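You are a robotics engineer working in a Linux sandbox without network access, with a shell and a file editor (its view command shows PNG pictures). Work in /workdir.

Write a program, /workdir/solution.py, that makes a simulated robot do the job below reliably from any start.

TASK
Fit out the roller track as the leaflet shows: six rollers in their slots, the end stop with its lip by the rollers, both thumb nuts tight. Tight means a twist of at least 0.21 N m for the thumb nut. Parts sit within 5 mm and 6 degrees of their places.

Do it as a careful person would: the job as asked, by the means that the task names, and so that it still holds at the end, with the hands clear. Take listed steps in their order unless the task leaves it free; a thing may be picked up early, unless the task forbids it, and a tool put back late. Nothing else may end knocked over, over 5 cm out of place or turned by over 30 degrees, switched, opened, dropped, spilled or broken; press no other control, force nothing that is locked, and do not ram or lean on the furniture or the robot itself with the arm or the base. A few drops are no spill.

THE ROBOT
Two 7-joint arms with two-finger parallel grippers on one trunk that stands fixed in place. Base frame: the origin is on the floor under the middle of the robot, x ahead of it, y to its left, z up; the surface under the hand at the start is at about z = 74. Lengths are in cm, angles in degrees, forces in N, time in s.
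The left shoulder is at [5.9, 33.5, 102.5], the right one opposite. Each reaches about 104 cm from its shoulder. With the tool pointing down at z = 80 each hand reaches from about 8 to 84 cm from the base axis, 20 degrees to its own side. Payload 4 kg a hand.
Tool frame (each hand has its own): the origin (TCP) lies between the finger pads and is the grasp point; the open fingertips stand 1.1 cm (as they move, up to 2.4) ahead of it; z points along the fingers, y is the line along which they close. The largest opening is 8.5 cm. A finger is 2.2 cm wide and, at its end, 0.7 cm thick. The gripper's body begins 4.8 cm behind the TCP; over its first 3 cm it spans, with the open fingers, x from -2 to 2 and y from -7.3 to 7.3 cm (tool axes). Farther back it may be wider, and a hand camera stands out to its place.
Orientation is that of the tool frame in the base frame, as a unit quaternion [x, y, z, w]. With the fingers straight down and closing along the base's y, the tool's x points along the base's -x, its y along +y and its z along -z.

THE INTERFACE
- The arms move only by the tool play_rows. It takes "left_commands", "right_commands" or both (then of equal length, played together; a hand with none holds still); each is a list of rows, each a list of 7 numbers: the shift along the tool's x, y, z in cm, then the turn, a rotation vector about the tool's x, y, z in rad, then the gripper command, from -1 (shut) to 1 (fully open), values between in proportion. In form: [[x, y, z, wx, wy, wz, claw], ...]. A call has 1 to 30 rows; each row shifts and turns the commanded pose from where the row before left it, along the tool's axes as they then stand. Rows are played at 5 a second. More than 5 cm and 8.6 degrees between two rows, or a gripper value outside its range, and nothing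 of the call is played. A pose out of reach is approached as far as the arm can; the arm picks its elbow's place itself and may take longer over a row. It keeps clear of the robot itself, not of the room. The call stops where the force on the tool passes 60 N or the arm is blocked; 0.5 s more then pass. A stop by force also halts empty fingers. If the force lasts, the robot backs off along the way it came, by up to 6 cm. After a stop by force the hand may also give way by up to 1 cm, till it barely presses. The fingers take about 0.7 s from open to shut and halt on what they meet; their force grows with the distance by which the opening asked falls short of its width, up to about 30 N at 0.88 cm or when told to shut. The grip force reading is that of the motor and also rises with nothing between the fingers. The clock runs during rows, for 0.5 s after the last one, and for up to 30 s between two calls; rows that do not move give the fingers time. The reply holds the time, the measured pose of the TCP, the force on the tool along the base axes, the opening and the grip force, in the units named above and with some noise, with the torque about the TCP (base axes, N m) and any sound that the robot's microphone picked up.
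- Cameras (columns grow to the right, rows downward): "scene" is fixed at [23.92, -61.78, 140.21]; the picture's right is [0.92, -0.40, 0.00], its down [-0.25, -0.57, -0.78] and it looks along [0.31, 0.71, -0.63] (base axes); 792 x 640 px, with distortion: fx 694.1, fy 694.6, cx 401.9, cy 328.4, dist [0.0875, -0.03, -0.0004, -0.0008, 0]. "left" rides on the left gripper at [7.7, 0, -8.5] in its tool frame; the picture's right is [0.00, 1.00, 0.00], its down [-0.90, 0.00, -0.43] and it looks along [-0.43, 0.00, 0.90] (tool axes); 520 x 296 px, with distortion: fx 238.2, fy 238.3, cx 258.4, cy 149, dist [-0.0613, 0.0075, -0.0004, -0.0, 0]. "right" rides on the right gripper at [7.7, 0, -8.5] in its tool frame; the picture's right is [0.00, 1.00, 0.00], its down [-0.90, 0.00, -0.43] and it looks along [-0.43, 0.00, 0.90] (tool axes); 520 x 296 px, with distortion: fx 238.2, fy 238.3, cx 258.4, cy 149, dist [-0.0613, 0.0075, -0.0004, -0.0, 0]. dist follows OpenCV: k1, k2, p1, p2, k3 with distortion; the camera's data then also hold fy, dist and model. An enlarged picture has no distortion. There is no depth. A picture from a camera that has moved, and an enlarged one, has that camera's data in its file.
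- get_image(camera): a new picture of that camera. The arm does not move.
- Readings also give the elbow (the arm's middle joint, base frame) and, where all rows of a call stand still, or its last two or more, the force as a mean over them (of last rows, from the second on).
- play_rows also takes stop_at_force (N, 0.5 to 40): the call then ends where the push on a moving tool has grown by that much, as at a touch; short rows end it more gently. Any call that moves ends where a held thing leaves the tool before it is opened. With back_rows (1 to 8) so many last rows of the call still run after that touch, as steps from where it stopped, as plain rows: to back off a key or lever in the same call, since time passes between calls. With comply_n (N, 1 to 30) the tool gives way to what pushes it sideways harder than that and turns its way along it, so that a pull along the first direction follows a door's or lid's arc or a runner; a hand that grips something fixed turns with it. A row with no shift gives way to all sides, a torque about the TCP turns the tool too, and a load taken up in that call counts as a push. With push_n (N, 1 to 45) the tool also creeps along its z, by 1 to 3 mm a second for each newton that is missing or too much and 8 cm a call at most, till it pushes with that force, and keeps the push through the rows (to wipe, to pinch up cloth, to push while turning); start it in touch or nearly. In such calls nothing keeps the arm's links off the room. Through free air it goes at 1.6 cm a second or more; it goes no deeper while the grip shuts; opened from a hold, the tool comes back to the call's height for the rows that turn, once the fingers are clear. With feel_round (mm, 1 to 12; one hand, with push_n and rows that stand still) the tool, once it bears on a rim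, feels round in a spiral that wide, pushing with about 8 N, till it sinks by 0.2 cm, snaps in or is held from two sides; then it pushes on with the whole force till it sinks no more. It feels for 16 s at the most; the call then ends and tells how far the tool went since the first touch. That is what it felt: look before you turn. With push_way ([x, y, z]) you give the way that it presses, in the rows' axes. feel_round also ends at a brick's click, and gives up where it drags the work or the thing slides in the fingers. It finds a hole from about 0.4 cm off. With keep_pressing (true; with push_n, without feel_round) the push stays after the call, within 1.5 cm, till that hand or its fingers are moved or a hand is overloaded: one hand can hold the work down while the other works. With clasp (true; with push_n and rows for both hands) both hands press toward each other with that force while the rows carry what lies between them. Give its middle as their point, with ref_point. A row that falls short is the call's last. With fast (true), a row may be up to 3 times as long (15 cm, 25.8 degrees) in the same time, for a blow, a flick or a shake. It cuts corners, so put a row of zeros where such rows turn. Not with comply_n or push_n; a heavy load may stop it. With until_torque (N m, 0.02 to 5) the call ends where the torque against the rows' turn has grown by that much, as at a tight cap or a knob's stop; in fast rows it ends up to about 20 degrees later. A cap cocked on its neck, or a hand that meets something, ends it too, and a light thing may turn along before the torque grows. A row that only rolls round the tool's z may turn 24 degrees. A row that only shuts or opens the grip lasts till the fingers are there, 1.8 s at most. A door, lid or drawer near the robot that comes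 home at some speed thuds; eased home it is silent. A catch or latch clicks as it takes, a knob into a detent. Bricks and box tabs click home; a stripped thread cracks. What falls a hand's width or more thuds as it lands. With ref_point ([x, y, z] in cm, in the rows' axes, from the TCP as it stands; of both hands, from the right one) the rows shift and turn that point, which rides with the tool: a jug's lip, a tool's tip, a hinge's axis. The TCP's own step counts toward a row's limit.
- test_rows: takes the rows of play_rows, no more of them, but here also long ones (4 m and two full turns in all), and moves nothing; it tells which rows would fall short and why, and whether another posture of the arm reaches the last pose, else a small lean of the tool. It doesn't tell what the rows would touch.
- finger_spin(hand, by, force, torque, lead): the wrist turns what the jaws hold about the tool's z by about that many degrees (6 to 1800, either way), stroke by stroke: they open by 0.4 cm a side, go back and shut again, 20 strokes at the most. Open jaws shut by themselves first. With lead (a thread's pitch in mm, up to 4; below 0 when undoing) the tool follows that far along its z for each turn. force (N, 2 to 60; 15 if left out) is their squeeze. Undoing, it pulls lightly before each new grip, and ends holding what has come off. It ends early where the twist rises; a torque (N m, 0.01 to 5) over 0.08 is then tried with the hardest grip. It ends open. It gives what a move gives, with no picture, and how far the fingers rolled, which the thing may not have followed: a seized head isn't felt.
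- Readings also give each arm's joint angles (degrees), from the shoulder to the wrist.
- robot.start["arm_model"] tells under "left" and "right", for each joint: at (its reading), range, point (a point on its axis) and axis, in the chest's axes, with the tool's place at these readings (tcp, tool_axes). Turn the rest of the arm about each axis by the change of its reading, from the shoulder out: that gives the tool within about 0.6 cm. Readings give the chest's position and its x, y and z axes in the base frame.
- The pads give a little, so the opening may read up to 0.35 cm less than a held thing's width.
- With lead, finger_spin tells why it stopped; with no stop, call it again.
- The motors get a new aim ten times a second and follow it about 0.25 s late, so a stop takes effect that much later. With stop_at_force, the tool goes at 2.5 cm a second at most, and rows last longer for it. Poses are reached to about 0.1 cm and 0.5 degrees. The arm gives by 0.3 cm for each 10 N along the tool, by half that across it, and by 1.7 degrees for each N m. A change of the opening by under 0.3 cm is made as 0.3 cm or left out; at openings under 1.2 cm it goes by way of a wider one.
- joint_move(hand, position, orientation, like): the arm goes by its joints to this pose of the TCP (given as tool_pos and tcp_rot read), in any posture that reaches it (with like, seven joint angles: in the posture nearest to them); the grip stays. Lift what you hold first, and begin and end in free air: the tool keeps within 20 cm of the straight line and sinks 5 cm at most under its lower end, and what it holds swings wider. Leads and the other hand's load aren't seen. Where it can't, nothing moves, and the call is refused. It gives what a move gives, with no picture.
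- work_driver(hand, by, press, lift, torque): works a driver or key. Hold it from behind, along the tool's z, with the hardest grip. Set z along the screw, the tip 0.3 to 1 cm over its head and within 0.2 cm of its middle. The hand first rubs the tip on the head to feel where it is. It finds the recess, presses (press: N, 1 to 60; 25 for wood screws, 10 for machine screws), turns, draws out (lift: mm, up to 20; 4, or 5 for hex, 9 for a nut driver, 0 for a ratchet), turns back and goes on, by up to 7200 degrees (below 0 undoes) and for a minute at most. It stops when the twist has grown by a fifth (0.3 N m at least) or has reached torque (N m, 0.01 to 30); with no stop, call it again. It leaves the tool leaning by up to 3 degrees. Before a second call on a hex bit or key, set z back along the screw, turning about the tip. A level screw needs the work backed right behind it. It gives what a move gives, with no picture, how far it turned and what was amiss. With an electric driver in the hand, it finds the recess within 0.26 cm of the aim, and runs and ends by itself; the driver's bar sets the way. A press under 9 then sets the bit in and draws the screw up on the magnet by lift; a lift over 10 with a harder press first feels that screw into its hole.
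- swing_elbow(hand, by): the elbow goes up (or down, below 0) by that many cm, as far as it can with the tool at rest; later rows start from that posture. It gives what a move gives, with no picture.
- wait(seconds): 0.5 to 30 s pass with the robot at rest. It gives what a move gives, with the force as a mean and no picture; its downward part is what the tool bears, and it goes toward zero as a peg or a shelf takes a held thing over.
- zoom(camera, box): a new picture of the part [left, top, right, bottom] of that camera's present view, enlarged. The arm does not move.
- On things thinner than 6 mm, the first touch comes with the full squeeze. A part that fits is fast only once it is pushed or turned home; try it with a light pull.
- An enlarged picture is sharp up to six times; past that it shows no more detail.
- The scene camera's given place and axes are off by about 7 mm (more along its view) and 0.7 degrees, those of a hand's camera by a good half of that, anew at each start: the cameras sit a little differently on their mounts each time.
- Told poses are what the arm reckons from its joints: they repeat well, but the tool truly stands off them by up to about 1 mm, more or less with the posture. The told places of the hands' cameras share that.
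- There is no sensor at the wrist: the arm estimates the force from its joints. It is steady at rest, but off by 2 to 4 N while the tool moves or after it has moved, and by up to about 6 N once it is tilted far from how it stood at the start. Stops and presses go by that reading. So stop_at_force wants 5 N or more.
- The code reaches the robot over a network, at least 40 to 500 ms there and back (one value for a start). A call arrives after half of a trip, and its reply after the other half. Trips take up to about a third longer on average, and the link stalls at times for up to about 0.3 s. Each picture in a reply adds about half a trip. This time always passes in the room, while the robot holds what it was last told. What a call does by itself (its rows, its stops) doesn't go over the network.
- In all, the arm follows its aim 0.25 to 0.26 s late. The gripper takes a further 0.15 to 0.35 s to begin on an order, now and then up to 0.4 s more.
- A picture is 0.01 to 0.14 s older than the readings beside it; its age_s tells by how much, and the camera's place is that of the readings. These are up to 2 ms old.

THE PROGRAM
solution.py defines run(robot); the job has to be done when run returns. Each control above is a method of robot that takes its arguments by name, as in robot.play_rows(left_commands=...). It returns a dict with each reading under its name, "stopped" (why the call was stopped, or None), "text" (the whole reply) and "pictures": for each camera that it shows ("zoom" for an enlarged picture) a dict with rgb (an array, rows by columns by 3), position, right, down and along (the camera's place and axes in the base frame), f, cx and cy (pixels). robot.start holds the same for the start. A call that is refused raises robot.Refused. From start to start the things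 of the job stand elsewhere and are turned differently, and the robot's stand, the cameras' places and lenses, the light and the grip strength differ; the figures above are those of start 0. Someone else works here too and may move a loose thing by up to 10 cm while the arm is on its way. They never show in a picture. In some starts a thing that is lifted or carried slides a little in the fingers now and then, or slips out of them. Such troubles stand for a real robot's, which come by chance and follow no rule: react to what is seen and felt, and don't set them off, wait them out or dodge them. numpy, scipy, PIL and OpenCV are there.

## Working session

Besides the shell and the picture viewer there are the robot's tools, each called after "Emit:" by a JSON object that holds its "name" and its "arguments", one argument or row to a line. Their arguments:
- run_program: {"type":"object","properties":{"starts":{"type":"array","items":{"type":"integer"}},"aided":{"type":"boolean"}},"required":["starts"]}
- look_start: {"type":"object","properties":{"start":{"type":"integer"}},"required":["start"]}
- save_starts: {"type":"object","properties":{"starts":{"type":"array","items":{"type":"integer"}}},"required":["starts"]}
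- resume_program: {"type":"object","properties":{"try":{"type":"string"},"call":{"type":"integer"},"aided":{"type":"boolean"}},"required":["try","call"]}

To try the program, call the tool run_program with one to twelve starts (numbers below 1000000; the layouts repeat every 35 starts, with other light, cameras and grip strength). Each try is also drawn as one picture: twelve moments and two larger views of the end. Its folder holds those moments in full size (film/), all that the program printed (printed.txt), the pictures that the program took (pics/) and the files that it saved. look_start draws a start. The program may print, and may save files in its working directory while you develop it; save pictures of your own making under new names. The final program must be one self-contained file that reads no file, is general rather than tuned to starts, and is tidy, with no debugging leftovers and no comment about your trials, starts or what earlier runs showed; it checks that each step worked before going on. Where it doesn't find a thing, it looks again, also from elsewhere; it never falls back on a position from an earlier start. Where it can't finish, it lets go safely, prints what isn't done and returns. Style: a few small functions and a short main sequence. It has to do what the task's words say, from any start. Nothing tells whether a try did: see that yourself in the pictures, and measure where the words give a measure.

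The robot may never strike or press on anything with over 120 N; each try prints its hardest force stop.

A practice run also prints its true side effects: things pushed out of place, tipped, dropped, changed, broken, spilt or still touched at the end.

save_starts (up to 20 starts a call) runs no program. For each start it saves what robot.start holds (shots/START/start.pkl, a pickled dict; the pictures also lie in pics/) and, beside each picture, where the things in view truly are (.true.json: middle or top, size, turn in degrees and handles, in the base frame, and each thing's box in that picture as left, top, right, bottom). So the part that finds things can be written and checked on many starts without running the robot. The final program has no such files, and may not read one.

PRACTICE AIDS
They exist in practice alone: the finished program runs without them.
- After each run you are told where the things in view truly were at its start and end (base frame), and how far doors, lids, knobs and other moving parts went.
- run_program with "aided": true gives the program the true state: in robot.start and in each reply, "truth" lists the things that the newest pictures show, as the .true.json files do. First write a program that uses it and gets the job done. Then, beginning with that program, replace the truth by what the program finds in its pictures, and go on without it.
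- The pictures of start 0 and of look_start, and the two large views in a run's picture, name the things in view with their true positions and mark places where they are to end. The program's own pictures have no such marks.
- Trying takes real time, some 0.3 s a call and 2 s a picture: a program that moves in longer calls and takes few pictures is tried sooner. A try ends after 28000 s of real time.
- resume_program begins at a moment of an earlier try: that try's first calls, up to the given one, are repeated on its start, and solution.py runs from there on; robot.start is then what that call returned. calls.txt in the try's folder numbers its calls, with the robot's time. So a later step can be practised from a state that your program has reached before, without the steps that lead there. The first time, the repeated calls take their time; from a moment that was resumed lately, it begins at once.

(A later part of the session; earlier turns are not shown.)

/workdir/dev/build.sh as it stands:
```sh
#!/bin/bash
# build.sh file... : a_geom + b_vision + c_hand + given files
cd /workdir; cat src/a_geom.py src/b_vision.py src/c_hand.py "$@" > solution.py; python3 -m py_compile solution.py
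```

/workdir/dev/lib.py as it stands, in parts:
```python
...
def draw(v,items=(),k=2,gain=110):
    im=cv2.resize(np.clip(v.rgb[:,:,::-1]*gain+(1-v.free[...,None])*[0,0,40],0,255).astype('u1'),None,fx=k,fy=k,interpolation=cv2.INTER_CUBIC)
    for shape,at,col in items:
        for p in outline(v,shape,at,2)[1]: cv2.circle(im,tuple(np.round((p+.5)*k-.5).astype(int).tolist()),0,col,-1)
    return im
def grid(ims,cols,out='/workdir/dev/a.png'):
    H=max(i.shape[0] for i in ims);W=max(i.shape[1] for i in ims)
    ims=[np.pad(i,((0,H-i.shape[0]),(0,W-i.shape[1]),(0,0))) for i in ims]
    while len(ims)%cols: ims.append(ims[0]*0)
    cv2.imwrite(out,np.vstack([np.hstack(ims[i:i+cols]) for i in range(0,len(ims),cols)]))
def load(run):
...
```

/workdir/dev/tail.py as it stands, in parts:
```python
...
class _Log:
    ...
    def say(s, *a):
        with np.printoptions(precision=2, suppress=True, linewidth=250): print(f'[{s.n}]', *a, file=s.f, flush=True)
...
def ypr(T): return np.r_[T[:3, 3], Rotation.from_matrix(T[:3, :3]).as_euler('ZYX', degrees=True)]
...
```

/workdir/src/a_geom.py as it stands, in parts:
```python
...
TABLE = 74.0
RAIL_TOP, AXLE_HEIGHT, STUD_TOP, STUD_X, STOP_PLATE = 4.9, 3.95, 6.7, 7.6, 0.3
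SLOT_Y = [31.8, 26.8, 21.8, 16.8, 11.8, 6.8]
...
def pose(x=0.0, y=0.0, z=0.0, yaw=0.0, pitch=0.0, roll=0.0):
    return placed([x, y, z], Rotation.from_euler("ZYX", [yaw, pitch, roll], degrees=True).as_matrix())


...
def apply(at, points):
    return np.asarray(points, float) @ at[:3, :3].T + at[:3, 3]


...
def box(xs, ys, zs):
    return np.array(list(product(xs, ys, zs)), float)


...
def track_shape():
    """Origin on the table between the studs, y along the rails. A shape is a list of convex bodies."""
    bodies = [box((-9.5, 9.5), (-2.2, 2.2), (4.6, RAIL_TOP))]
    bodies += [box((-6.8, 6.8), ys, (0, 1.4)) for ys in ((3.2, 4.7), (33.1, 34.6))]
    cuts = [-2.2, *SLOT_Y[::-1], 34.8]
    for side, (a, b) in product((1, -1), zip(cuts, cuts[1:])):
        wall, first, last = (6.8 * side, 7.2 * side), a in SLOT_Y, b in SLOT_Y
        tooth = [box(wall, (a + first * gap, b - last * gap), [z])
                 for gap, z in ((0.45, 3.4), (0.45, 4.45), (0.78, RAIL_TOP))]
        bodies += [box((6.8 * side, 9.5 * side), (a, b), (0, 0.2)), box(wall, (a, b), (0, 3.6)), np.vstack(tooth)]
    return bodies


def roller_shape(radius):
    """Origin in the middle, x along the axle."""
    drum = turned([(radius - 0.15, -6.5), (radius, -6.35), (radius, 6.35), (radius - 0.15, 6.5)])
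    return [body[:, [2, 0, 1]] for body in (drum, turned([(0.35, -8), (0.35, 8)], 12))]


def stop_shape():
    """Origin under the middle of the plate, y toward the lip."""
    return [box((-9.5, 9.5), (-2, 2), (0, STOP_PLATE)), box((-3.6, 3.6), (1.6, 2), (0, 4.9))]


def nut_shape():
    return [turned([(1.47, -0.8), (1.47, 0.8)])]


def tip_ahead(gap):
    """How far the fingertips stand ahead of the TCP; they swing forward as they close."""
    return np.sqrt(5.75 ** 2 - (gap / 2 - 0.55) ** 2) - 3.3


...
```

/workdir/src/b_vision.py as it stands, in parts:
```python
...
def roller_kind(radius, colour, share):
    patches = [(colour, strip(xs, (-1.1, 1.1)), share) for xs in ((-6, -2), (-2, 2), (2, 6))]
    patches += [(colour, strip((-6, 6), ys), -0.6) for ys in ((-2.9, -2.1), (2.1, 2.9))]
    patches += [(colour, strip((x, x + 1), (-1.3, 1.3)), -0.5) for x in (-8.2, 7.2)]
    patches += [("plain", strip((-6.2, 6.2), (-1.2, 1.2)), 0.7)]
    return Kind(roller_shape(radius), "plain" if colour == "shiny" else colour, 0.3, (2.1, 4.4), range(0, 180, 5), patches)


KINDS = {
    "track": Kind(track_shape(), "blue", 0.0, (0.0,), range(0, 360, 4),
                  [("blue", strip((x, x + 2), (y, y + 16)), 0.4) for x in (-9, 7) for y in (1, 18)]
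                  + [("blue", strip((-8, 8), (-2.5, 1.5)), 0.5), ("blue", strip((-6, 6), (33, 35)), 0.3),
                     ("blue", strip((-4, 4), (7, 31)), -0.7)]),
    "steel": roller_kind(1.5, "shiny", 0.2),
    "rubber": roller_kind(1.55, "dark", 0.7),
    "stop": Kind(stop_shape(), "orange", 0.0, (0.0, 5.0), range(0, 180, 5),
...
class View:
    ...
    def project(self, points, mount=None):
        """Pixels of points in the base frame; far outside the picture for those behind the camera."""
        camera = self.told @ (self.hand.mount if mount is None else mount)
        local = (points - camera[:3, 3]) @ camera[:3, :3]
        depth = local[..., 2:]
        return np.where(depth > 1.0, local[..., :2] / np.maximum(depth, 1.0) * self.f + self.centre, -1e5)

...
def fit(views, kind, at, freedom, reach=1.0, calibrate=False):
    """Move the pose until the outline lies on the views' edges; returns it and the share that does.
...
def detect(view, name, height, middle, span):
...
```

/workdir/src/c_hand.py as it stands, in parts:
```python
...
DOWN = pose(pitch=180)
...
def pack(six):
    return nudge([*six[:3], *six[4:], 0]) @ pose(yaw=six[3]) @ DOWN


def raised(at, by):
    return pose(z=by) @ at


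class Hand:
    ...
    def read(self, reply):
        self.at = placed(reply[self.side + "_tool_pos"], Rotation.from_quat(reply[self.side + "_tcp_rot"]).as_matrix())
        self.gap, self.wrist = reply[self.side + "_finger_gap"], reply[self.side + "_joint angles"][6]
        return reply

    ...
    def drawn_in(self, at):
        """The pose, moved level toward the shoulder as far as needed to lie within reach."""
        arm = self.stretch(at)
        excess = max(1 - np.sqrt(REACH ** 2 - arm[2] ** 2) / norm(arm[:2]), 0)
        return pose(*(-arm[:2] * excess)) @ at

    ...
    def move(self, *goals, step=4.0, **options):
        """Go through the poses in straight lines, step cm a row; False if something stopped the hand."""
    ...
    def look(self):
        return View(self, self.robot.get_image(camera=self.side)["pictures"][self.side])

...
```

```bash
cd /workdir; python3 - <<'E'
import re
s=open('src/a_geom.py').read()
s=s.replace("RAIL_TOP, AXLE_HEIGHT, STUD_TOP, STUD_X, STOP_PLATE = 4.9, 3.95, 6.7, 7.6, 0.3","RAIL_TOP, AXLE_HEIGHT, STUD_TOP, STUD_X, STOP_PLATE = 5.0, 4.0, 6.75, 7.6, 0.4")
s=s.replace("(0, 1.4)) for ys in ((3.2, 4.7), (33.1, 34.6))]","(0, 1.6)) for ys in ((3.45, 4.85), (33.15, 34.55))]")
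s=s.replace("((0.45, 3.4), (0.45, 4.45), (0.78, RAIL_TOP))","((0.47, 3.4), (0.47, 4.5), (0.75, RAIL_TOP))").replace("(a, b), (0, 0.2))","(a, b), (0, 0.25))")
s=s.replace("[(radius - 0.15, -6.5), (radius, -6.35), (radius, 6.35), (radius - 0.15, 6.5)]","[(radius - 0.2, -6.5), (radius, -6.3), (radius, 6.3), (radius - 0.2, 6.5)]").replace("[(0.35, -8), (0.35, 8)]","[(0.3, -8), (0.3, 8)]")
s=s.replace("(1.6, 2), (0, 4.9))","(1.6, 2), (0, 4.95))").replace("[(1.47, -0.8), (1.47, 0.8)]","[(1.3, -0.8), (1.48, -0.3), (1.48, 0.82)]")
open('src/a_geom.py','w').write(s)
s=open('src/b_vision.py').read()
s=s.replace('roller_kind(1.55,','roller_kind(1.6,')
open('src/b_vision.py','w').write(s)
E
cat > dev/e2.py <<'E'
VIEWS = [(-10, 6, 26, 15, 0), (0, 29, 24, 90, 0), (0, 5, 22, 90, 0), (3, 17, 24, 180, 25), (3, 4, 13, 180, 0)]
def run(robot):
    L,R=Hand(robot,'left'),Hand(robot,'right')
    found=[one for h in (L,R) for one in detect(h.look(),'track',0,(62,-8),(20,28))]
    track,sh=max(found,key=lambda x:x[1]);LOG.say('track',[(ypr(a)[[0,1,3]],s) for a,s in found])
    R.move(pack([38,-42,100,-90,0,0]))
    for h in (L,R):
        vs=[]
        for x,d,z,yaw,lean in VIEWS:
            h.move(h.drawn_in(track@pose(x,16+d*h.sense,z,yaw*h.sense)@DOWN@pose(pitch=lean)));vs.append(h.look())
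        h.track,sh=fit(vs,KINDS['track'],track,[1,1,.05,.01,.01,2],1.0,True);h.calibrated=True
        LOG.say('cal',h.side,ypr(h.track),sh,ypr(h.mount))
        if h is L: h.move(raised(h.at,8),pack([38,42,100,90,0,0]))
E
dev/build.sh dev/e2.py dev/tail.py
```

```text
(no output)
```

Emit:
{"name": "run_program", "arguments": {
  "starts": [45,46,48,54,59,66,69,36,37,40,42,47],
  "aided": true
}}

```text
start 45: the program ran to its end; ended at 40 s after 24 calls; force stops 0; side effects: none; picture: runs/007_start45/film.png
truly, at the start (base frame, cm): steel roller middle [71.8, -24.8, 76.3], turned 94.0 degrees; steel roller middle [56.3, 46.7, 76.3], turned 91.0 degrees; steel roller middle [72.2, -31.0, 76.3], turned 94.0 degrees; rubber roller middle [56.4, 40.5, 76.3], turned 91.0 degrees; steel roller middle [56.5, 34.3, 76.3], turned 91.0 degrees; rubber roller middle [71.3, -18.6, 76.3], turned 94.0 degrees; end stop middle [62.0, 13.2, 76.5], turned -163.0 degrees; thumb nut middle [70.3, -1.3, 74.8], turned -127.0 degrees; thumb nut middle [63.3, -0.6, 74.8], turned 4.0 degrees; tape hub middle [55.3, -40.6, 76.4], turned 90.0 degrees; roller board middle [71.8, -24.8, 74.6], turned -86.0 degrees; roller board middle [56.4, 40.5, 74.6], turned -89.0 degrees; hub board middle [60.0, -46.0, 74.6], turned -90.0 degrees; tape hub middle [64.7, -46.0, 76.4], turned 90.0 degrees; tape hub middle [55.3, -51.4, 76.4], turned 90.0 degrees; roller track leaflet middle [86.4, 11.3, 87.3], turned -86.0 degrees
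truly, at the end (base frame, cm): steel roller middle [71.8, -24.8, 76.3], turned 94.0 degrees; steel roller middle [56.3, 46.7, 76.3], turned 91.0 degrees; steel roller middle [72.2, -31.0, 76.3], turned 94.0 degrees; rubber roller middle [56.4, 40.5, 76.3], turned 91.0 degrees; steel roller middle [56.5, 34.3, 76.3], turned 91.0 degrees; rubber roller middle [71.3, -18.6, 76.3], turned 94.0 degrees; end stop middle [62.0, 13.2, 76.5], turned -163.0 degrees; thumb nut middle [70.3, -1.3, 74.8], turned -127.0 degrees; thumb nut middle [63.3, -0.6, 74.8], turned 4.0 degrees; roller track leaflet middle [86.4, 11.3, 87.3], turned -86.0 degrees; roller board middle [71.8, -24.8, 74.6], turned -86.0 degrees; roller board middle [56.4, 40.5, 74.6], turned -89.0 degrees; address label middle [54.6, 62.5, 81.5], turned -90.0 degrees; label feeder middle [58.6, 62.5, 77.7], turned -90.0 degrees

start 46: the program ran to its end; ended at 45 s after 24 calls; force stops 0; side effects: none; picture: runs/007_start46/film.png
truly, at the start (base frame, cm): steel roller middle [56.7, -27.7, 76.3], turned 81.0 degrees; steel roller middle [67.2, 43.1, 76.3], turned 116.0 degrees; steel roller middle [55.7, -33.8, 76.3], turned 81.0 degrees; rubber roller middle [69.8, 37.5, 76.3], turned 116.0 degrees; steel roller middle [72.5, 31.9, 76.3], turned 116.0 degrees; rubber roller middle [57.7, -21.6, 76.3], turned 81.0 degrees; end stop middle [80.2, 10.3, 76.5], turned -9.0 degrees; thumb nut middle [82.1, -9.3, 74.8], turned -128.0 degrees; thumb nut middle [69.9, -20.4, 74.8], turned -164.0 degrees; roller board middle [56.7, -27.7, 74.6], turned -99.0 degrees; tape hub middle [60.3, -45.6, 76.4], turned 90.0 degrees; roller board middle [69.8, 37.5, 74.6], turned -64.0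 degrees; hub board middle [65.0, -51.0, 74.6], turned -90.0 degrees; tape hub middle [69.7, -51.0, 76.4], turned 90.0 degrees; tape hub middle [60.3, -56.4, 76.4], turned 90.0 degrees
truly, at the end (base frame, cm): steel roller middle [56.7, -27.7, 76.3], turned 81.0 degrees; steel roller middle [67.2, 43.1, 76.3], turned 116.0 degrees; steel roller middle [55.7, -33.8, 76.3], turned 81.0 degrees; rubber roller middle [69.8, 37.5, 76.3], turned 116.0 degrees; steel roller middle [72.5, 31.9, 76.3], turned 116.0 degrees; rubber roller middle [57.7, -21.6, 76.3], turned 81.0 degrees; end stop middle [80.2, 10.3, 76.5], turned -9.0 degrees; thumb nut middle [82.1, -9.3, 74.8], turned -128.0 degrees; thumb nut middle [69.9, -20.4, 74.8], turned -164.0 degrees; roller track leaflet middle [96.4, 3.0, 87.3], turned -90.0 degrees; roller board middle [56.7, -27.7, 74.6], turned -99.0 degrees; address label middle [59.5, 57.5, 81.5], turned -90.0 degrees; teal mailer right inner wall middle [42.3, 64.2, 74.1], turned to 0.0 degrees (shut 90.0, open 0.0); teal mailer right wall top middle [42.3, 67.4, 74.1], turned to 0.0 degrees (shut 90.0, open 0.0); label feeder middle [63.6, 57.5, 77.7], turned -90.0 degrees; teal mailer right outer wall middle [42.3, 70.7, 74.1], turned to -0.0 degrees (shut 90.0, open 0.0)
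truly, parts that move: teal mailer right inner wall turns from 90 (shut) to 0 (open) degrees: 0 at the start, 0 to 0 on the way, 0 at the end; teal mailer right wall top turns from 90 (shut) to 0 (open) degrees: 0 at the start, 0 to 0 on the way, 0 at the end; teal mailer right outer wall turns from 90 (shut) to 0 (open) degrees: -0 at the start, -0 to -0 on the way, -0 at the end; teal mailer right front ear turns from 90 (shut) to 0 (open) degrees: -0 at the start, -0 to -0 on the way, -0 at the end

start 48: the program ran to its end; ended at 45 s after 24 calls; force stops 0; side effects: none; picture: runs/007_start48/film.png
truly, at the start (base frame, cm): steel roller middle [56.8, -34.0, 76.3], turned 83.0 degrees; steel roller middle [65.0, 37.4, 76.3], turned 128.0 degrees; steel roller middle [56.0, -40.2, 76.3], turned 83.0 degrees; rubber roller middle [68.9, 32.5, 76.3], turned 128.0 degrees; steel roller middle [72.7, 27.6, 76.3], turned 128.0 degrees; rubber roller middle [57.5, -27.9, 76.3], turned 83.0 degrees; end stop middle [80.5, 7.4, 76.5], turned -2.0 degrees; thumb nut middle [79.8, -15.2, 74.8], turned 79.0 degrees; thumb nut middle [66.6, -4.1, 74.8], turned 160.0 degrees; roller board middle [56.8, -34.0, 74.6], turned -97.0 degrees; roller board middle [68.9, 32.5, 74.6], turned -52.0 degrees
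truly, at the end (base frame, cm): steel roller middle [56.8, -34.0, 76.3], turned 83.0 degrees; steel roller middle [65.0, 37.4, 76.3], turned 128.0 degrees; steel roller middle [56.0, -40.2, 76.3], turned 83.0 degrees; rubber roller middle [68.9, 32.5, 76.3], turned 128.0 degrees; steel roller middle [72.7, 27.6, 76.3], turned 128.0 degrees; rubber roller middle [57.5, -27.9, 76.3], turned 83.0 degrees; end stop middle [80.5, 7.4, 76.5], turned -2.0 degrees; thumb nut middle [79.8, -15.2, 74.8], turned 79.0 degrees; thumb nut middle [66.6, -4.1, 74.8], turned 160.0 degrees; roller track leaflet middle [95.4, -7.4, 87.3], turned -87.0 degrees; address label middle [59.5, 52.5, 81.5], turned -90.0 degrees; teal mailer right inner wall middle [42.3, 59.2, 74.1], turned to 0.0 degrees (shut 90.0, open 0.0); roller board middle [56.8, -34.0, 74.6], turned -97.0 degrees; teal mailer right wall top middle [42.3, 62.4, 74.1], turned to 0.0 degrees (shut 90.0, open 0.0); teal mailer right outer wall middle [42.3, 65.7, 74.1], turned to -0.0 degrees (shut 90.0, open 0.0); label feeder middle [63.6, 52.5, 77.7], turned -90.0 degrees
truly, parts that move: teal mailer right inner wall turns from 90 (shut) to 0 (open) degrees: 0 at the start, 0 to 0 on the way, 0 at the end; teal mailer right back ear turns from 90 (shut) to 0 (open) degrees: 0 at the start, 0 to 0 on the way, 0 at the end; teal mailer right lid wing turns from 90 (shut) to 0 (open) degrees: 0 at the start, 0 to 0 on the way, 0 at the end; teal mailer right wall top turns from 90 (shut) to 0 (open) degrees: 0 at the start, 0 to 0 on the way, 0 at the end; teal mailer right outer wall turns from 90 (shut) to 0 (open) degrees: -0 at the start, -0 to -0 on the way, -0 at the end

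start 54: the program ran to its end; ended at 47 s after 24 calls; force stops 0; side effects: none; picture: runs/007_start54/film.png
truly, at the start (base frame, cm): steel roller middle [51.4, -27.1, 76.3], turned 94.0 degrees; steel roller middle [66.7, 39.7, 76.3], turned 110.0 degrees; steel roller middle [51.8, -33.2, 76.3], turned 94.0 degrees; rubber roller middle [68.9, 33.8, 76.3], turned 110.0 degrees; steel roller middle [71.0, 28.0, 76.3], turned 110.0 degrees; rubber roller middle [51.0, -20.9, 76.3], turned 94.0 degrees; end stop middle [61.9, 7.1, 76.5], turned -175.0 degrees; thumb nut middle [76.7, 4.4, 74.8], turned 173.0 degrees; thumb nut middle [74.5, -8.0, 74.8], turned 171.0 degrees; roller board middle [51.4, -27.1, 74.6], turned -86.0 degrees; tape hub middle [55.3, -45.6, 76.4], turned 90.0 degrees; hub board middle [60.0, -51.0, 74.6], turned -90.0 degrees; tape hub middle [64.7, -51.0, 76.4], turned 90.0 degrees; tape hub middle [55.3, -56.4, 76.4], turned 90.0 degrees
truly, at the end (base frame, cm): steel roller middle [51.4, -27.1, 76.3], turned 94.0 degrees; steel roller middle [66.7, 39.7, 76.3], turned 110.0 degrees; steel roller middle [51.8, -33.2, 76.3], turned 94.0 degrees; rubber roller middle [68.9, 33.8, 76.3], turned 110.0 degrees; steel roller middle [71.0, 28.0, 76.3], turned 110.0 degrees; rubber roller middle [51.0, -20.9, 76.3], turned 94.0 degrees; end stop middle [61.9, 7.1, 76.5], turned -175.0 degrees; thumb nut middle [76.7, 4.4, 74.8], turned 173.0 degrees; thumb nut middle [74.5, -8.0, 74.8], turned 171.0 degrees; roller track leaflet middle [91.8, 2.3, 87.3], turned -90.0 degrees; roller board middle [51.4, -27.1, 74.6], turned -86.0 degrees; label feeder middle [58.6, 57.5, 77.7], turned -90.0 degrees; roller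 board middle [68.9, 33.8, 74.6], turned -70.0 degrees

start 59: the program ran to its end; ended at 2 s after 2 calls; force stops 0; side effects: none; picture: runs/007_start59/film.png
truly, at the start (base frame, cm): steel roller middle [77.0, -24.8, 76.3], turned 97.0 degrees; steel roller middle [62.3, 46.1, 76.3], turned 122.0 degrees; steel roller middle [77.7, -30.9, 76.3], turned 97.0 degrees; rubber roller middle [65.6, 40.8, 76.3], turned 122.0 degrees; steel roller middle [68.9, 35.6, 76.3], turned 122.0 degrees; rubber roller middle [76.3, -18.6, 76.3], turned 97.0 degrees; end stop middle [84.7, 19.8, 76.5], turned -1.0 degrees; thumb nut middle [71.7, 14.0, 74.8], turned 104.0 degrees; thumb nut middle [69.7, 7.9, 74.8], turned -134.0 degrees; tape hub middle [65.3, -51.4, 76.4], turned 90.0 degrees; triple tape dispenser middle [71.5, -67.0, 78.6], turned -90.0 degrees; narrow yellow tape roll middle [66.4, -84.5, 76.4], turned -170.0 degrees; tape hub middle [65.3, -40.6, 76.4], turned 90.0 degrees; hub board middle [70.0, -46.0, 74.6], turned -90.0 degrees
truly, at the end (base frame, cm): steel roller middle [77.0, -24.8, 76.3], turned 97.0 degrees; steel roller middle [62.3, 46.1, 76.3], turned 122.0 degrees; steel roller middle [77.7, -30.9, 76.3], turned 97.0 degrees; rubber roller middle [65.6, 40.8, 76.3], turned 122.0 degrees; steel roller middle [68.9, 35.6, 76.3], turned 122.0 degrees; rubber roller middle [76.3, -18.6, 76.3], turned 97.0 degrees; end stop middle [84.7, 19.8, 76.5], turned -1.0 degrees; thumb nut middle [71.7, 14.0, 74.8], turned 104.0 degrees; thumb nut middle [69.7, 7.9, 74.8], turned -134.0 degrees; tape hub middle [65.3, -51.4, 76.4], turned 90.0 degrees; triple tape dispenser middle [71.5, -67.0, 78.6], turned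 -90.0 degrees; narrow yellow tape roll middle [66.4, -84.5, 76.4], turned -170.0 degrees; tape hub middle [65.3, -40.6, 76.4], turned 90.0 degrees; hub board middle [70.0, -46.0, 74.6], turned -90.0 degrees
Traceback (most recent call last):
  File "solution.py", line 492, in run
    _run(LOG)
    ~~~~^^^^^
  File "solution.py", line 446, in run
    track,sh=max(found,key=lambda x:x[1]);LOG.say('track',[(ypr(a)[[0,1,3]],s) for a,s in found])
             ~~~^^^^^^^^^^^^^^^^^^^^^^^^^
ValueError: max() iterable argument is empty

start 66: the program ran to its end; ended at 46 s after 24 calls; force stops 0; side effects: none; picture: runs/007_start66/film.png
truly, at the start (base frame, cm): steel roller middle [56.6, -27.9, 76.3], turned 90.0 degrees; steel roller middle [59.7, 42.7, 76.3], turned 85.0 degrees; steel roller middle [56.6, -34.1, 76.3], turned 90.0 degrees; rubber roller middle [59.2, 36.5, 76.3], turned 85.0 degrees; steel roller middle [58.7, 30.3, 76.3], turned 85.0 degrees; rubber roller middle [56.6, -21.7, 76.3], turned 90.0 degrees; end stop middle [80.5, 9.5, 76.5], turned -9.0 degrees; thumb nut middle [67.1, 6.9, 74.8], turned 103.0 degrees; thumb nut middle [71.9, -20.5, 74.8], turned 62.0 degrees; roller board middle [56.6, -27.9, 74.6], turned -90.0 degrees; roller board middle [59.2, 36.5, 74.6], turned -95.0 degrees; tape hub middle [60.3, -45.6, 76.4], turned 90.0 degrees; hub board middle [65.0, -51.0, 74.6], turned -90.0 degrees; tape hub middle [60.3, -56.4, 76.4], turned 90.0 degrees; tape hub middle [69.7, -51.0, 76.4], turned 90.0 degrees
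truly, at the end (base frame, cm): steel roller middle [56.6, -27.9, 76.3], turned 90.0 degrees; steel roller middle [59.7, 42.7, 76.3], turned 85.0 degrees; steel roller middle [56.6, -34.1, 76.3], turned 90.0 degrees; rubber roller middle [59.2, 36.5, 76.3], turned 85.0 degrees; steel roller middle [58.7, 30.3, 76.3], turned 85.0 degrees; rubber roller middle [56.6, -21.7, 76.3], turned 90.0 degrees; end stop middle [80.5, 9.5, 76.5], turned -9.0 degrees; thumb nut middle [67.1, 6.9, 74.8], turned 103.0 degrees; thumb nut middle [71.9, -20.5, 74.8], turned 62.0 degrees; roller track leaflet middle [96.7, 6.0, 87.3], turned -92.0 degrees; roller board middle [56.6, -27.9, 74.6], turned -90.0 degrees; address label middle [59.5, 57.5, 81.5], turned -90.0 degrees; roller board middle [59.2, 36.5, 74.6], turned -95.0 degrees; label feeder middle [63.6, 57.5, 77.7], turned -90.0 degrees

start 69: the program ran to its end; ended at 38 s after 24 calls; force stops 0; side effects: none; picture: runs/007_start69/film.png
truly, at the start (base frame, cm): steel roller middle [54.2, -24.0, 76.3], turned 90.0 degrees; steel roller middle [60.7, 47.5, 76.3], turned 77.0 degrees; steel roller middle [54.2, -30.2, 76.3], turned 90.0 degrees; rubber roller middle [59.3, 41.4, 76.3], turned 77.0 degrees; steel roller middle [57.9, 35.4, 76.3], turned 77.0 degrees; rubber roller middle [54.2, -17.8, 76.3], turned 90.0 degrees; end stop middle [59.2, 13.9, 76.5], turned 0.0 degrees; thumb nut middle [73.9, -5.2, 74.8], turned -23.0 degrees; thumb nut middle [75.0, -13.9, 74.8], turned -43.0 degrees; roller board middle [54.2, -24.0, 74.6], turned -90.0 degrees; tape hub middle [55.3, -40.6, 76.4], turned 90.0 degrees; roller board middle [59.3, 41.4, 74.6], turned -103.0 degrees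; roller track leaflet middle [87.7, 15.8, 87.3], turned -91.0 degrees; hub board middle [60.0, -46.0, 74.6], turned -90.0 degrees; tape hub middle [64.7, -46.0, 76.4], turned 90.0 degrees; tape hub middle [55.3, -51.4, 76.4], turned 90.0 degrees
truly, at the end (base frame, cm): steel roller middle [54.2, -24.0, 76.3], turned 90.0 degrees; steel roller middle [60.7, 47.5, 76.3], turned 77.0 degrees; steel roller middle [54.2, -30.2, 76.3], turned 90.0 degrees; rubber roller middle [59.3, 41.4, 76.3], turned 77.0 degrees; steel roller middle [57.9, 35.4, 76.3], turned 77.0 degrees; rubber roller middle [54.2, -17.8, 76.3], turned 90.0 degrees; end stop middle [59.2, 13.9, 76.5], turned 0.0 degrees; thumb nut middle [73.9, -5.2, 74.8], turned -23.0 degrees; thumb nut middle [75.0, -13.9, 74.8], turned -43.0 degrees; roller track leaflet middle [87.7, 15.8, 87.3], turned -91.0 degrees; roller board middle [54.2, -24.0, 74.6], turned -90.0 degrees; address label middle [54.5, 62.5, 81.5], turned -90.0 degrees; roller board middle [59.3, 41.4, 74.6], turned -103.0 degrees; label feeder middle [58.6, 62.5, 77.7], turned -90.0 degrees

start 36: the program ran to its end; ended at 38 s after 24 calls; force stops 0; side effects: none; picture: runs/007_start36/film.png
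truly, at the start (base frame, cm): steel roller middle [57.1, -22.9, 76.3], turned 107.0 degrees; steel roller middle [53.8, 43.3, 76.3], turned 91.0 degrees; steel roller middle [58.9, -28.8, 76.3], turned 107.0 degrees; rubber roller middle [53.9, 37.2, 76.3], turned 91.0 degrees; steel roller middle [53.9, 31.0, 76.3], turned 91.0 degrees; rubber roller middle [55.3, -16.9, 76.3], turned 107.0 degrees; end stop middle [76.0, 12.4, 76.5], turned -7.0 degrees; thumb nut middle [75.3, -2.8, 74.8], turned 50.0 degrees; thumb nut middle [76.1, -10.2, 74.8], turned 32.0 degrees; roller board middle [57.1, -22.9, 74.6], turned -73.0 degrees; tape hub middle [55.3, -40.6, 76.4], turned 90.0 degrees; roller board middle [53.9, 37.2, 74.6], turned -89.0 degrees; hub board middle [60.0, -46.0, 74.6], turned -90.0 degrees; tape hub middle [64.7, -46.0, 76.4], turned 90.0 degrees; tape hub middle [55.3, -51.4, 76.4], turned 90.0 degrees
truly, at the end (base frame, cm): steel roller middle [57.1, -22.9, 76.3], turned 107.0 degrees; steel roller middle [53.8, 43.3, 76.3], turned 91.0 degrees; steel roller middle [58.9, -28.8, 76.3], turned 107.0 degrees; rubber roller middle [53.9, 37.2, 76.3], turned 91.0 degrees; steel roller middle [53.9, 31.0, 76.3], turned 91.0 degrees; rubber roller middle [55.3, -16.9, 76.3], turned 107.0 degrees; end stop middle [76.0, 12.4, 76.5], turned -7.0 degrees; thumb nut middle [75.3, -2.8, 74.8], turned 50.0 degrees; thumb nut middle [76.1, -10.2, 74.8], turned 32.0 degrees; roller track leaflet middle [91.7, 9.1, 87.3], turned -90.0 degrees; roller board middle [57.1, -22.9, 74.6], turned -73.0 degrees; roller board middle [53.9, 37.2, 74.6], turned -89.0 degrees; label feeder middle [58.6, 62.5, 77.7], turned -90.0 degrees

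start 37: the program ran to its end; ended at 40 s after 24 calls; force stops 0; side effects: none; picture: runs/007_start37/film.png
truly, at the start (base frame, cm): steel roller middle [68.4, -23.3, 76.3], turned 104.0 degrees; steel roller middle [56.2, 44.5, 76.3], turned 94.0 degrees; steel roller middle [69.9, -29.3, 76.3], turned 104.0 degrees; rubber roller middle [56.6, 38.3, 76.3], turned 94.0 degrees; steel roller middle [57.0, 32.1, 76.3], turned 94.0 degrees; rubber roller middle [66.9, -17.3, 76.3], turned 104.0 degrees; end stop middle [74.5, 26.4, 76.5], turned 12.0 degrees; thumb nut middle [76.9, 8.3, 74.8], turned -33.0 degrees; thumb nut middle [75.4, -7.3, 74.8], turned 69.0 degrees; tape hub middle [55.3, -40.6, 76.4], turned 90.0 degrees; roller board middle [56.6, 38.3, 74.6], turned -86.0 degrees; roller board middle [68.4, -23.3, 74.6], turned -76.0 degrees; hub board middle [60.0, -46.0, 74.6], turned -90.0 degrees; tape hub middle [64.7, -46.0, 76.4], turned 90.0 degrees; tape hub middle [55.3, -51.4, 76.4], turned 90.0 degrees
truly, at the end (base frame, cm): steel roller middle [68.4, -23.3, 76.3], turned 104.0 degrees; steel roller middle [56.2, 44.5, 76.3], turned 94.0 degrees; steel roller middle [69.9, -29.3, 76.3], turned 104.0 degrees; rubber roller middle [56.6, 38.3, 76.3], turned 94.0 degrees; steel roller middle [57.0, 32.1, 76.3], turned 94.0 degrees; rubber roller middle [66.9, -17.3, 76.3], turned 104.0 degrees; end stop middle [74.5, 26.4, 76.5], turned 12.0 degrees; thumb nut middle [76.9, 8.3, 74.8], turned -33.0 degrees; roller track leaflet middle [92.1, 6.7, 87.3], turned -90.0 degrees; roller board middle [68.4, -23.3, 74.6], turned -76.0 degrees; roller board middle [56.6, 38.3, 74.6], turned -86.0 degrees; address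 label middle [54.5, 62.5, 81.5], turned -90.0 degrees; label feeder middle [58.6, 62.5, 77.7], turned -90.0 degrees

start 40: the program ran to its end; ended at 44 s after 24 calls; force stops 0; side effects: none; picture: runs/007_start40/film.png
truly, at the start (base frame, cm): steel roller middle [73.3, -25.9, 76.3], turned 86.0 degrees; steel roller middle [50.5, 42.4, 76.3], turned 121.0 degrees; steel roller middle [72.8, -32.1, 76.3], turned 86.0 degrees; rubber roller middle [53.7, 37.1, 76.3], turned 121.0 degrees; steel roller middle [56.9, 31.8, 76.3], turned 121.0 degrees; rubber roller middle [73.7, -19.7, 76.3], turned 86.0 degrees; end stop middle [79.9, 19.7, 76.5], turned 5.0 degrees; thumb nut middle [66.5, 14.7, 74.8], turned -40.0 degrees; thumb nut middle [63.2, -1.3, 74.8], turned 110.0 degrees; roller board middle [53.7, 37.1, 74.6], turned -59.0 degrees; tape hub middle [60.3, -40.6, 76.4], turned 90.0 degrees; roller board middle [73.3, -25.9, 74.6], turned -94.0 degrees; hub board middle [65.0, -46.0, 74.6], turned -90.0 degrees; tape hub middle [69.7, -46.0, 76.4], turned 90.0 degrees; tape hub middle [60.3, -51.4, 76.4], turned 90.0 degrees
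truly, at the end (base frame, cm): steel roller middle [50.5, 42.4, 76.3], turned 121.0 degrees; steel roller middle [72.8, -32.1, 76.3], turned 86.0 degrees; rubber roller middle [53.7, 37.1, 76.3], turned 121.0 degrees; steel roller middle [56.9, 31.8, 76.3], turned 121.0 degrees; rubber roller middle [73.7, -19.7, 76.3], turned 86.0 degrees; end stop middle [79.9, 19.7, 76.5], turned 5.0 degrees; thumb nut middle [66.5, 14.7, 74.8], turned -40.0 degrees; thumb nut middle [63.2, -1.3, 74.8], turned 110.0 degrees; roller track leaflet middle [96.0, 6.2, 87.3], turned -93.0 degrees; roller board middle [53.7, 37.1, 74.6], turned -59.0 degrees; roller board middle [73.3, -25.9, 74.6], turned -94.0 degrees; address label middle [59.6, 62.5, 81.5], turned -90.0 degrees; label feeder middle [63.6, 62.5, 77.7], turned -90.0 degrees; tape hub middle [60.3, -40.6, 76.4], turned 90.0 degrees

start 42: the program ran to its end; ended at 50 s after 24 calls; force stops 0; side effects: none; picture: runs/007_start42/film.png
truly, at the start (base frame, cm): steel roller middle [49.2, -34.4, 76.3], turned 99.0 degrees; steel roller middle [64.6, 36.5, 76.3], turned 106.0 degrees; steel roller middle [50.1, -40.5, 76.3], turned 99.0 degrees; rubber roller middle [66.2, 30.5, 76.3], turned 106.0 degrees; steel roller middle [67.9, 24.5, 76.3], turned 106.0 degrees; rubber roller middle [48.3, -28.3, 76.3], turned 99.0 degrees; end stop middle [75.0, 7.8, 76.5], turned 9.0 degrees; thumb nut middle [71.7, -11.7, 74.8], turned 145.0 degrees; thumb nut middle [72.0, -19.1, 74.8], turned -172.0 degrees; roller board middle [49.2, -34.4, 74.6], turned -81.0 degrees; tape hub middle [55.3, -50.6, 76.4], turned 90.0 degrees; roller board middle [66.2, 30.5, 74.6], turned -74.0 degrees
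truly, at the end (base frame, cm): steel roller middle [49.2, -34.4, 76.3], turned 99.0 degrees; steel roller middle [64.6, 36.5, 76.3], turned 106.0 degrees; steel roller middle [50.1, -40.5, 76.3], turned 99.0 degrees; rubber roller middle [66.2, 30.5, 76.3], turned 106.0 degrees; steel roller middle [67.9, 24.5, 76.3], turned 106.0 degrees; rubber roller middle [48.3, -28.3, 76.3], turned 99.0 degrees; end stop middle [75.0, 7.8, 76.5], turned 9.0 degrees; thumb nut middle [71.7, -11.7, 74.8], turned 145.0 degrees; thumb nut middle [72.0, -19.1, 74.8], turned -172.0 degrees; address label middle [54.5, 52.5, 81.5], turned -90.0 degrees; roller track leaflet middle [92.1, -8.1, 87.3], turned -90.0 degrees; label feeder middle [58.6, 52.5, 77.7], turned -90.0 degrees; roller board middle [49.2, -34.4, 74.6], turned -81.0 degrees; roller board middle [66.2, 30.5, 74.6], turned -74.0 degrees

start 47: the program ran to its end; ended at 42 s after 24 calls; force stops 0; side effects: none; picture: runs/007_start47/film.png
truly, at the start (base frame, cm): steel roller middle [58.6, -27.5, 76.3], turned 122.0 degrees; steel roller middle [46.5, 39.2, 76.3], turned 108.0 degrees; steel roller middle [61.9, -32.8, 76.3], turned 122.0 degrees; rubber roller middle [48.4, 33.3, 76.3], turned 108.0 degrees; steel roller middle [50.3, 27.4, 76.3], turned 108.0 degrees; rubber roller middle [55.3, -22.2, 76.3], turned 122.0 degrees; end stop middle [76.9, 17.1, 76.5], turned 2.0 degrees; thumb nut middle [59.5, -5.2, 74.8], turned -69.0 degrees; thumb nut middle [74.6, -2.1, 74.8], turned -34.0 degrees; roller board middle [58.6, -27.5, 74.6], turned -58.0 degrees; tape hub middle [55.3, -45.6, 76.4], turned 90.0 degrees; roller board middle [48.4, 33.3, 74.6], turned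 -72.0 degrees; hub board middle [60.0, -51.0, 74.6], turned -90.0 degrees; tape hub middle [64.7, -51.0, 76.4], turned 90.0 degrees; tape hub middle [55.3, -56.4, 76.4], turned 90.0 degrees
truly, at the end (base frame, cm): steel roller middle [58.6, -27.5, 76.3], turned 122.0 degrees; steel roller middle [46.5, 39.2, 76.3], turned 108.0 degrees; steel roller middle [61.9, -32.8, 76.3], turned 122.0 degrees; rubber roller middle [48.4, 33.3, 76.3], turned 108.0 degrees; steel roller middle [50.3, 27.4, 76.3], turned 108.0 degrees; rubber roller middle [55.3, -22.2, 76.3], turned 122.0 degrees; end stop middle [76.9, 17.1, 76.5], turned 2.0 degrees; thumb nut middle [59.5, -5.2, 74.8], turned -69.0 degrees; thumb nut middle [74.6, -2.1, 74.8], turned -34.0 degrees; roller board middle [48.4, 33.3, 74.6], turned -72.0 degrees; roller board middle [58.6, -27.5, 74.6], turned -58.0 degrees; address label middle [54.5, 57.5, 81.5], turned -90.0 degrees; roller track leaflet middle [91.8, 11.2, 87.3], turned -91.0 degrees; label feeder middle [58.6, 57.5, 77.7], turned -90.0 degrees
```

```bash
cd /workdir; grep -h -E "cal|track" runs/007_*/log.txt | cut -c1-200; grep -h stopped runs/007_*/log.txt | cut -c1-300; cat > dev/t6.py <<'E'
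from lib import *
V=load('007_start46')
grid([draw(v,[(KINDS['track'].shape,v.hand.track,(255,255,0))],k=1) for n,v in V.items()],4)
E
cd dev; python3 t6.py
```

```text
[2] track [(array([60.85, -8.64,  1.45]), np.float64(0.330188679245283)), (array([ 56.53,  -8.77, -10.56]), np.float64(0.11714285714285715))]
[13] cal left [59.94 -8.97 74.15  0.11 -0.01 -0.  ] 0.7947712418300653 [-0.17 -0.35  0.23 -0.13  0.    0.25]
[24] cal right [59.92 -8.79 73.9   0.29  0.   -0.  ] 0.792213288192975 [-0.09  0.12 -0.01 -0.16  0.25  0.07]
[2] track [(array([59.63, -8.82, -0.03]), np.float64(0.8414376321353065))]
[13] cal left [60.25 -8.71 74.06  0.3  -0.2   0.02] 0.8142006802721088 [-0.01  0.16  0.69 -0.3   0.24  0.06]
[24] cal right [60.02 -8.81 74.08  0.19 -0.02  0.  ] 0.8379310344827586 [ 0.26  0.36 -0.04 -0.18 -0.   -0.16]
[2] track [(array([65.6 , -8.56,  0.33]), np.float64(0.8868421052631579))]
[13] cal left [64.97 -8.8  74.01  0.02 -0.04 -0.01] 0.8385438972162741 [-0.07 -0.28 -0.44  0.22 -0.14  0.04]
[24] cal right [64.97 -8.79 74.01 -0.06 -0.08  0.04] 0.8452431289640592 [ 0.11  0.14  0.74 -0.07  0.23  0.11]
[2] track [(array([ 60.05, -19.3 ,   0.2 ]), np.float64(0.8316831683168316)), (array([  59.94,   12.38, -179.79]), np.float64(0.5050301810865191)), (array([ 60.39, -19.38,  -0.42]), np.float64(0.91346
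[13] cal left [ 60.02 -18.88  74.08   0.07  -0.02  -0.04] 0.8207507380851962 [ 0.12  0.02 -0.06  0.18  0.39 -0.02]
[24] cal right [ 60.07 -18.88  73.86   0.37  -0.01  -0.  ] 0.8153371529308066 [ 0.27  0.38 -0.19 -0.74  0.34  0.64]
[2] track [(array([60.49, -8.99,  0.37]), np.float64(0.8237986270022883))]
[13] cal left [60.01 -8.85 74.15  0.08 -0.02 -0.01] 0.7750642673521851 [ 0.42  0.36 -0.85  0.17 -0.32  0.37]
[24] cal right [59.94 -8.74 73.97 -0.   -0.02  0.05] 0.7800702370500439 [-0.06 -0.06  0.54  0.13  0.39  0.11]
[2] track [(array([ 64.65, -14.09,   0.27]), np.float64(0.837378640776699)), (array([  64.49,   17.98, -179.77]), np.float64(0.43341404358353514)), (array([64.54, 15.46,  0.28]), np.float64(0.13936430
[13] cal left [ 65.08 -13.83  74.13   0.3   -0.01  -0.04] 0.8521156263091747 [ 0.38  0.35  0.14 -0.14 -0.17 -0.07]
[24] cal right [ 65.   -13.85  73.7    0.26  -0.    -0.08] 0.8522920203735145 [ 0.14 -0.37 -0.36 -0.79 -0.06  0.34]
[2] track [(array([ 60.17, -13.53,  -0.3 ]), np.float64(0.8411764705882353))]
[13] cal left [ 60.   -13.83  74.02   0.1   -0.02  -0.  ] 0.8694528220594572 [-0.37 -0.15 -0.59 -0.46  0.08  0.12]
[24] cal right [ 59.97 -13.81  73.9    0.07  -0.    -0.01] 0.8697872340425532 [-0.15  0.35  0.14  0.13 -0.26 -0.22]
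[2] track [(array([ 65.43, -18.29,   0.2 ]), np.float64(0.9565217391304348))]
[13] cal left [ 65.17 -18.75  74.1    0.    -0.23  -0.  ] 0.8443396226415094 [-0.2   0.2  -0.75  0.08 -0.29  0.11]
[24] cal right [ 65.03 -18.72  73.93   0.05  -0.04  -0.01] 0.8273260687342833 [-0.04 -0.29  0.04  0.56 -0.43  0.03]
[2] track [(array([ 59.98, -13.77,   0.01]), np.float64(0.8372781065088757)), (array([ 59.84, -13.85,   0.38]), np.float64(0.8045325779036827))]
[13] cal left [ 60.1  -13.88  74.11   0.31  -0.01  -0.03] 0.7280851063829787 [ 0.17 -0.14  0.03 -0.59 -0.26 -0.08]
[24] cal right [ 60.   -13.63  74.04   0.03  -0.01   0.15] 0.8191349934469201 [ 0.09  0.03  0.14  0.35  0.27 -0.14]
[2] Traceback (most recent call last):
    track,sh=max(found,key=lambda x:x[1]);LOG.say('track',[(ypr(a)[[0,1,3]],s) for a,s in found])
[2] track [(array([ 64.69, -13.72,   0.15]), np.float64(0.8221153846153846))]
[13] cal left [ 65.01 -13.77  73.97   0.14  -0.02   0.  ] 0.7546038543897217 [-0.05  0.27  0.48 -0.03  0.07  0.19]
[24] cal right [ 64.99 -13.75  73.92   0.1   -0.01   0.01] 0.8149892933618844 [ 0.1  -0.22  0.49  0.2   0.33  0.18]
[2] track [(array([59.8 , -9.31, -0.12]), np.float64(0.723196881091618))]
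[13] cal left [59.96 -9.08 74.14 -0.03 -0.02 -0.12] 0.7504280821917808 [ 0.31  0.19 -0.04 -0.28 -0.2   0.2 ]
[24] cal right [59.98 -8.82 74.16  0.03 -0.   -0.01] 0.8386393371129525 [-0.    0.26  0.   -0.22 -0.17 -0.28]
```

View /workdir/dev/a.png

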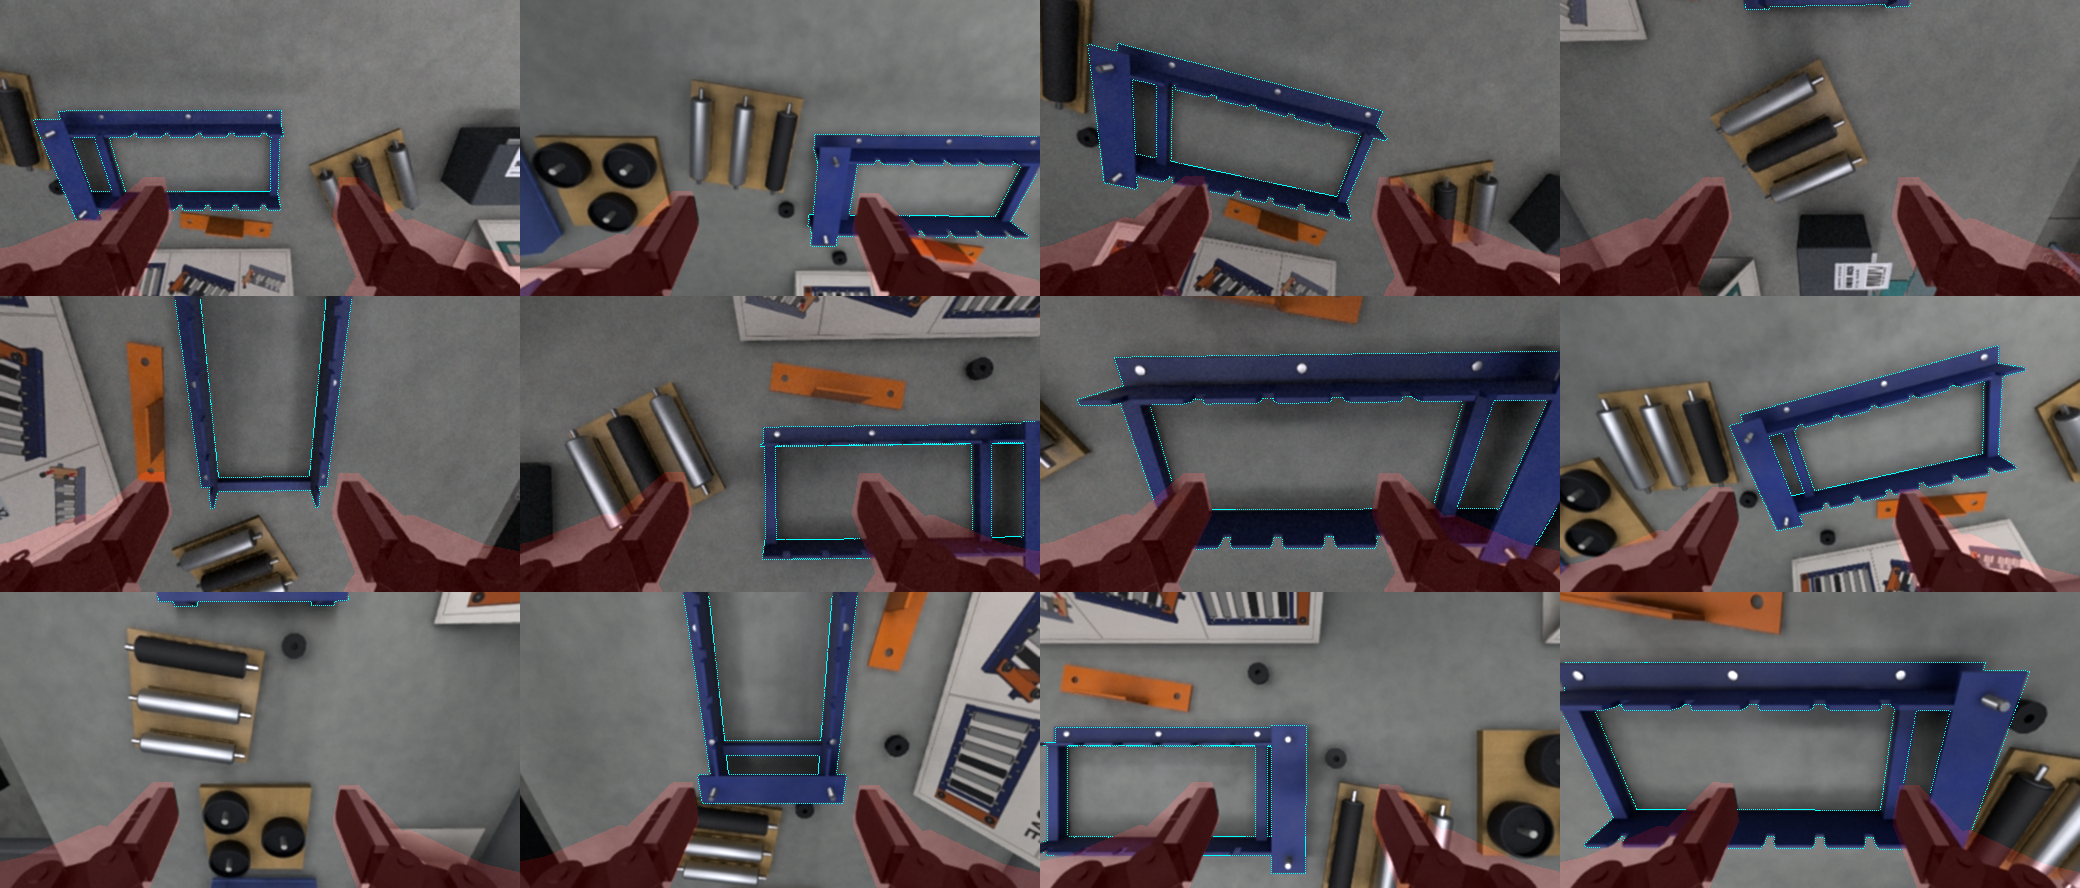

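```bash
cd /workdir/dev; cat > t7.py <<'E'
from lib import *
ims=[]
for run,n in (('007_start46',9),('007_start46',22),('007_start36',9),('007_start47',18),('006',54),('006',42)):
    V=load(run);v=V[n];v.free[:]=1;g=v.hand.gap;t=tip_ahead(g)
    im=cv2.resize(np.clip(v.rgb[150:,90:430,::-1]**.7*200,0,255).astype('u1'),None,fx=3,fy=3,interpolation=cv2.INTER_CUBIC)
    for s in (1,-1):
        P=v.project(apply(v.hand.at,box((-1.1,1.1),(s*g/2,s*(g/2+.7)),(t-3.75,t))))
        Q=((P-[90,150]+.5)*3-.5)
        for i in range(8):
            for b in (1,2,4):
                if i&b==0: 
                    for u in np.linspace(0,1,25): cv2.circle(im,tuple(np.round(Q[i]*u+Q[i|b]*(1-u)).astype(int).tolist()),0,(0,255,0),-1)
    ims.append(im);print(g,t)
grid(ims,2)
E
python3 t7.py
```

```text
8.53 1.0887669111038472
8.53 1.0887669111038472
8.51 1.097212185009952
8.52 1.0929944229420556
4.25 2.2300881548127247
2.4 2.41314274283428
```

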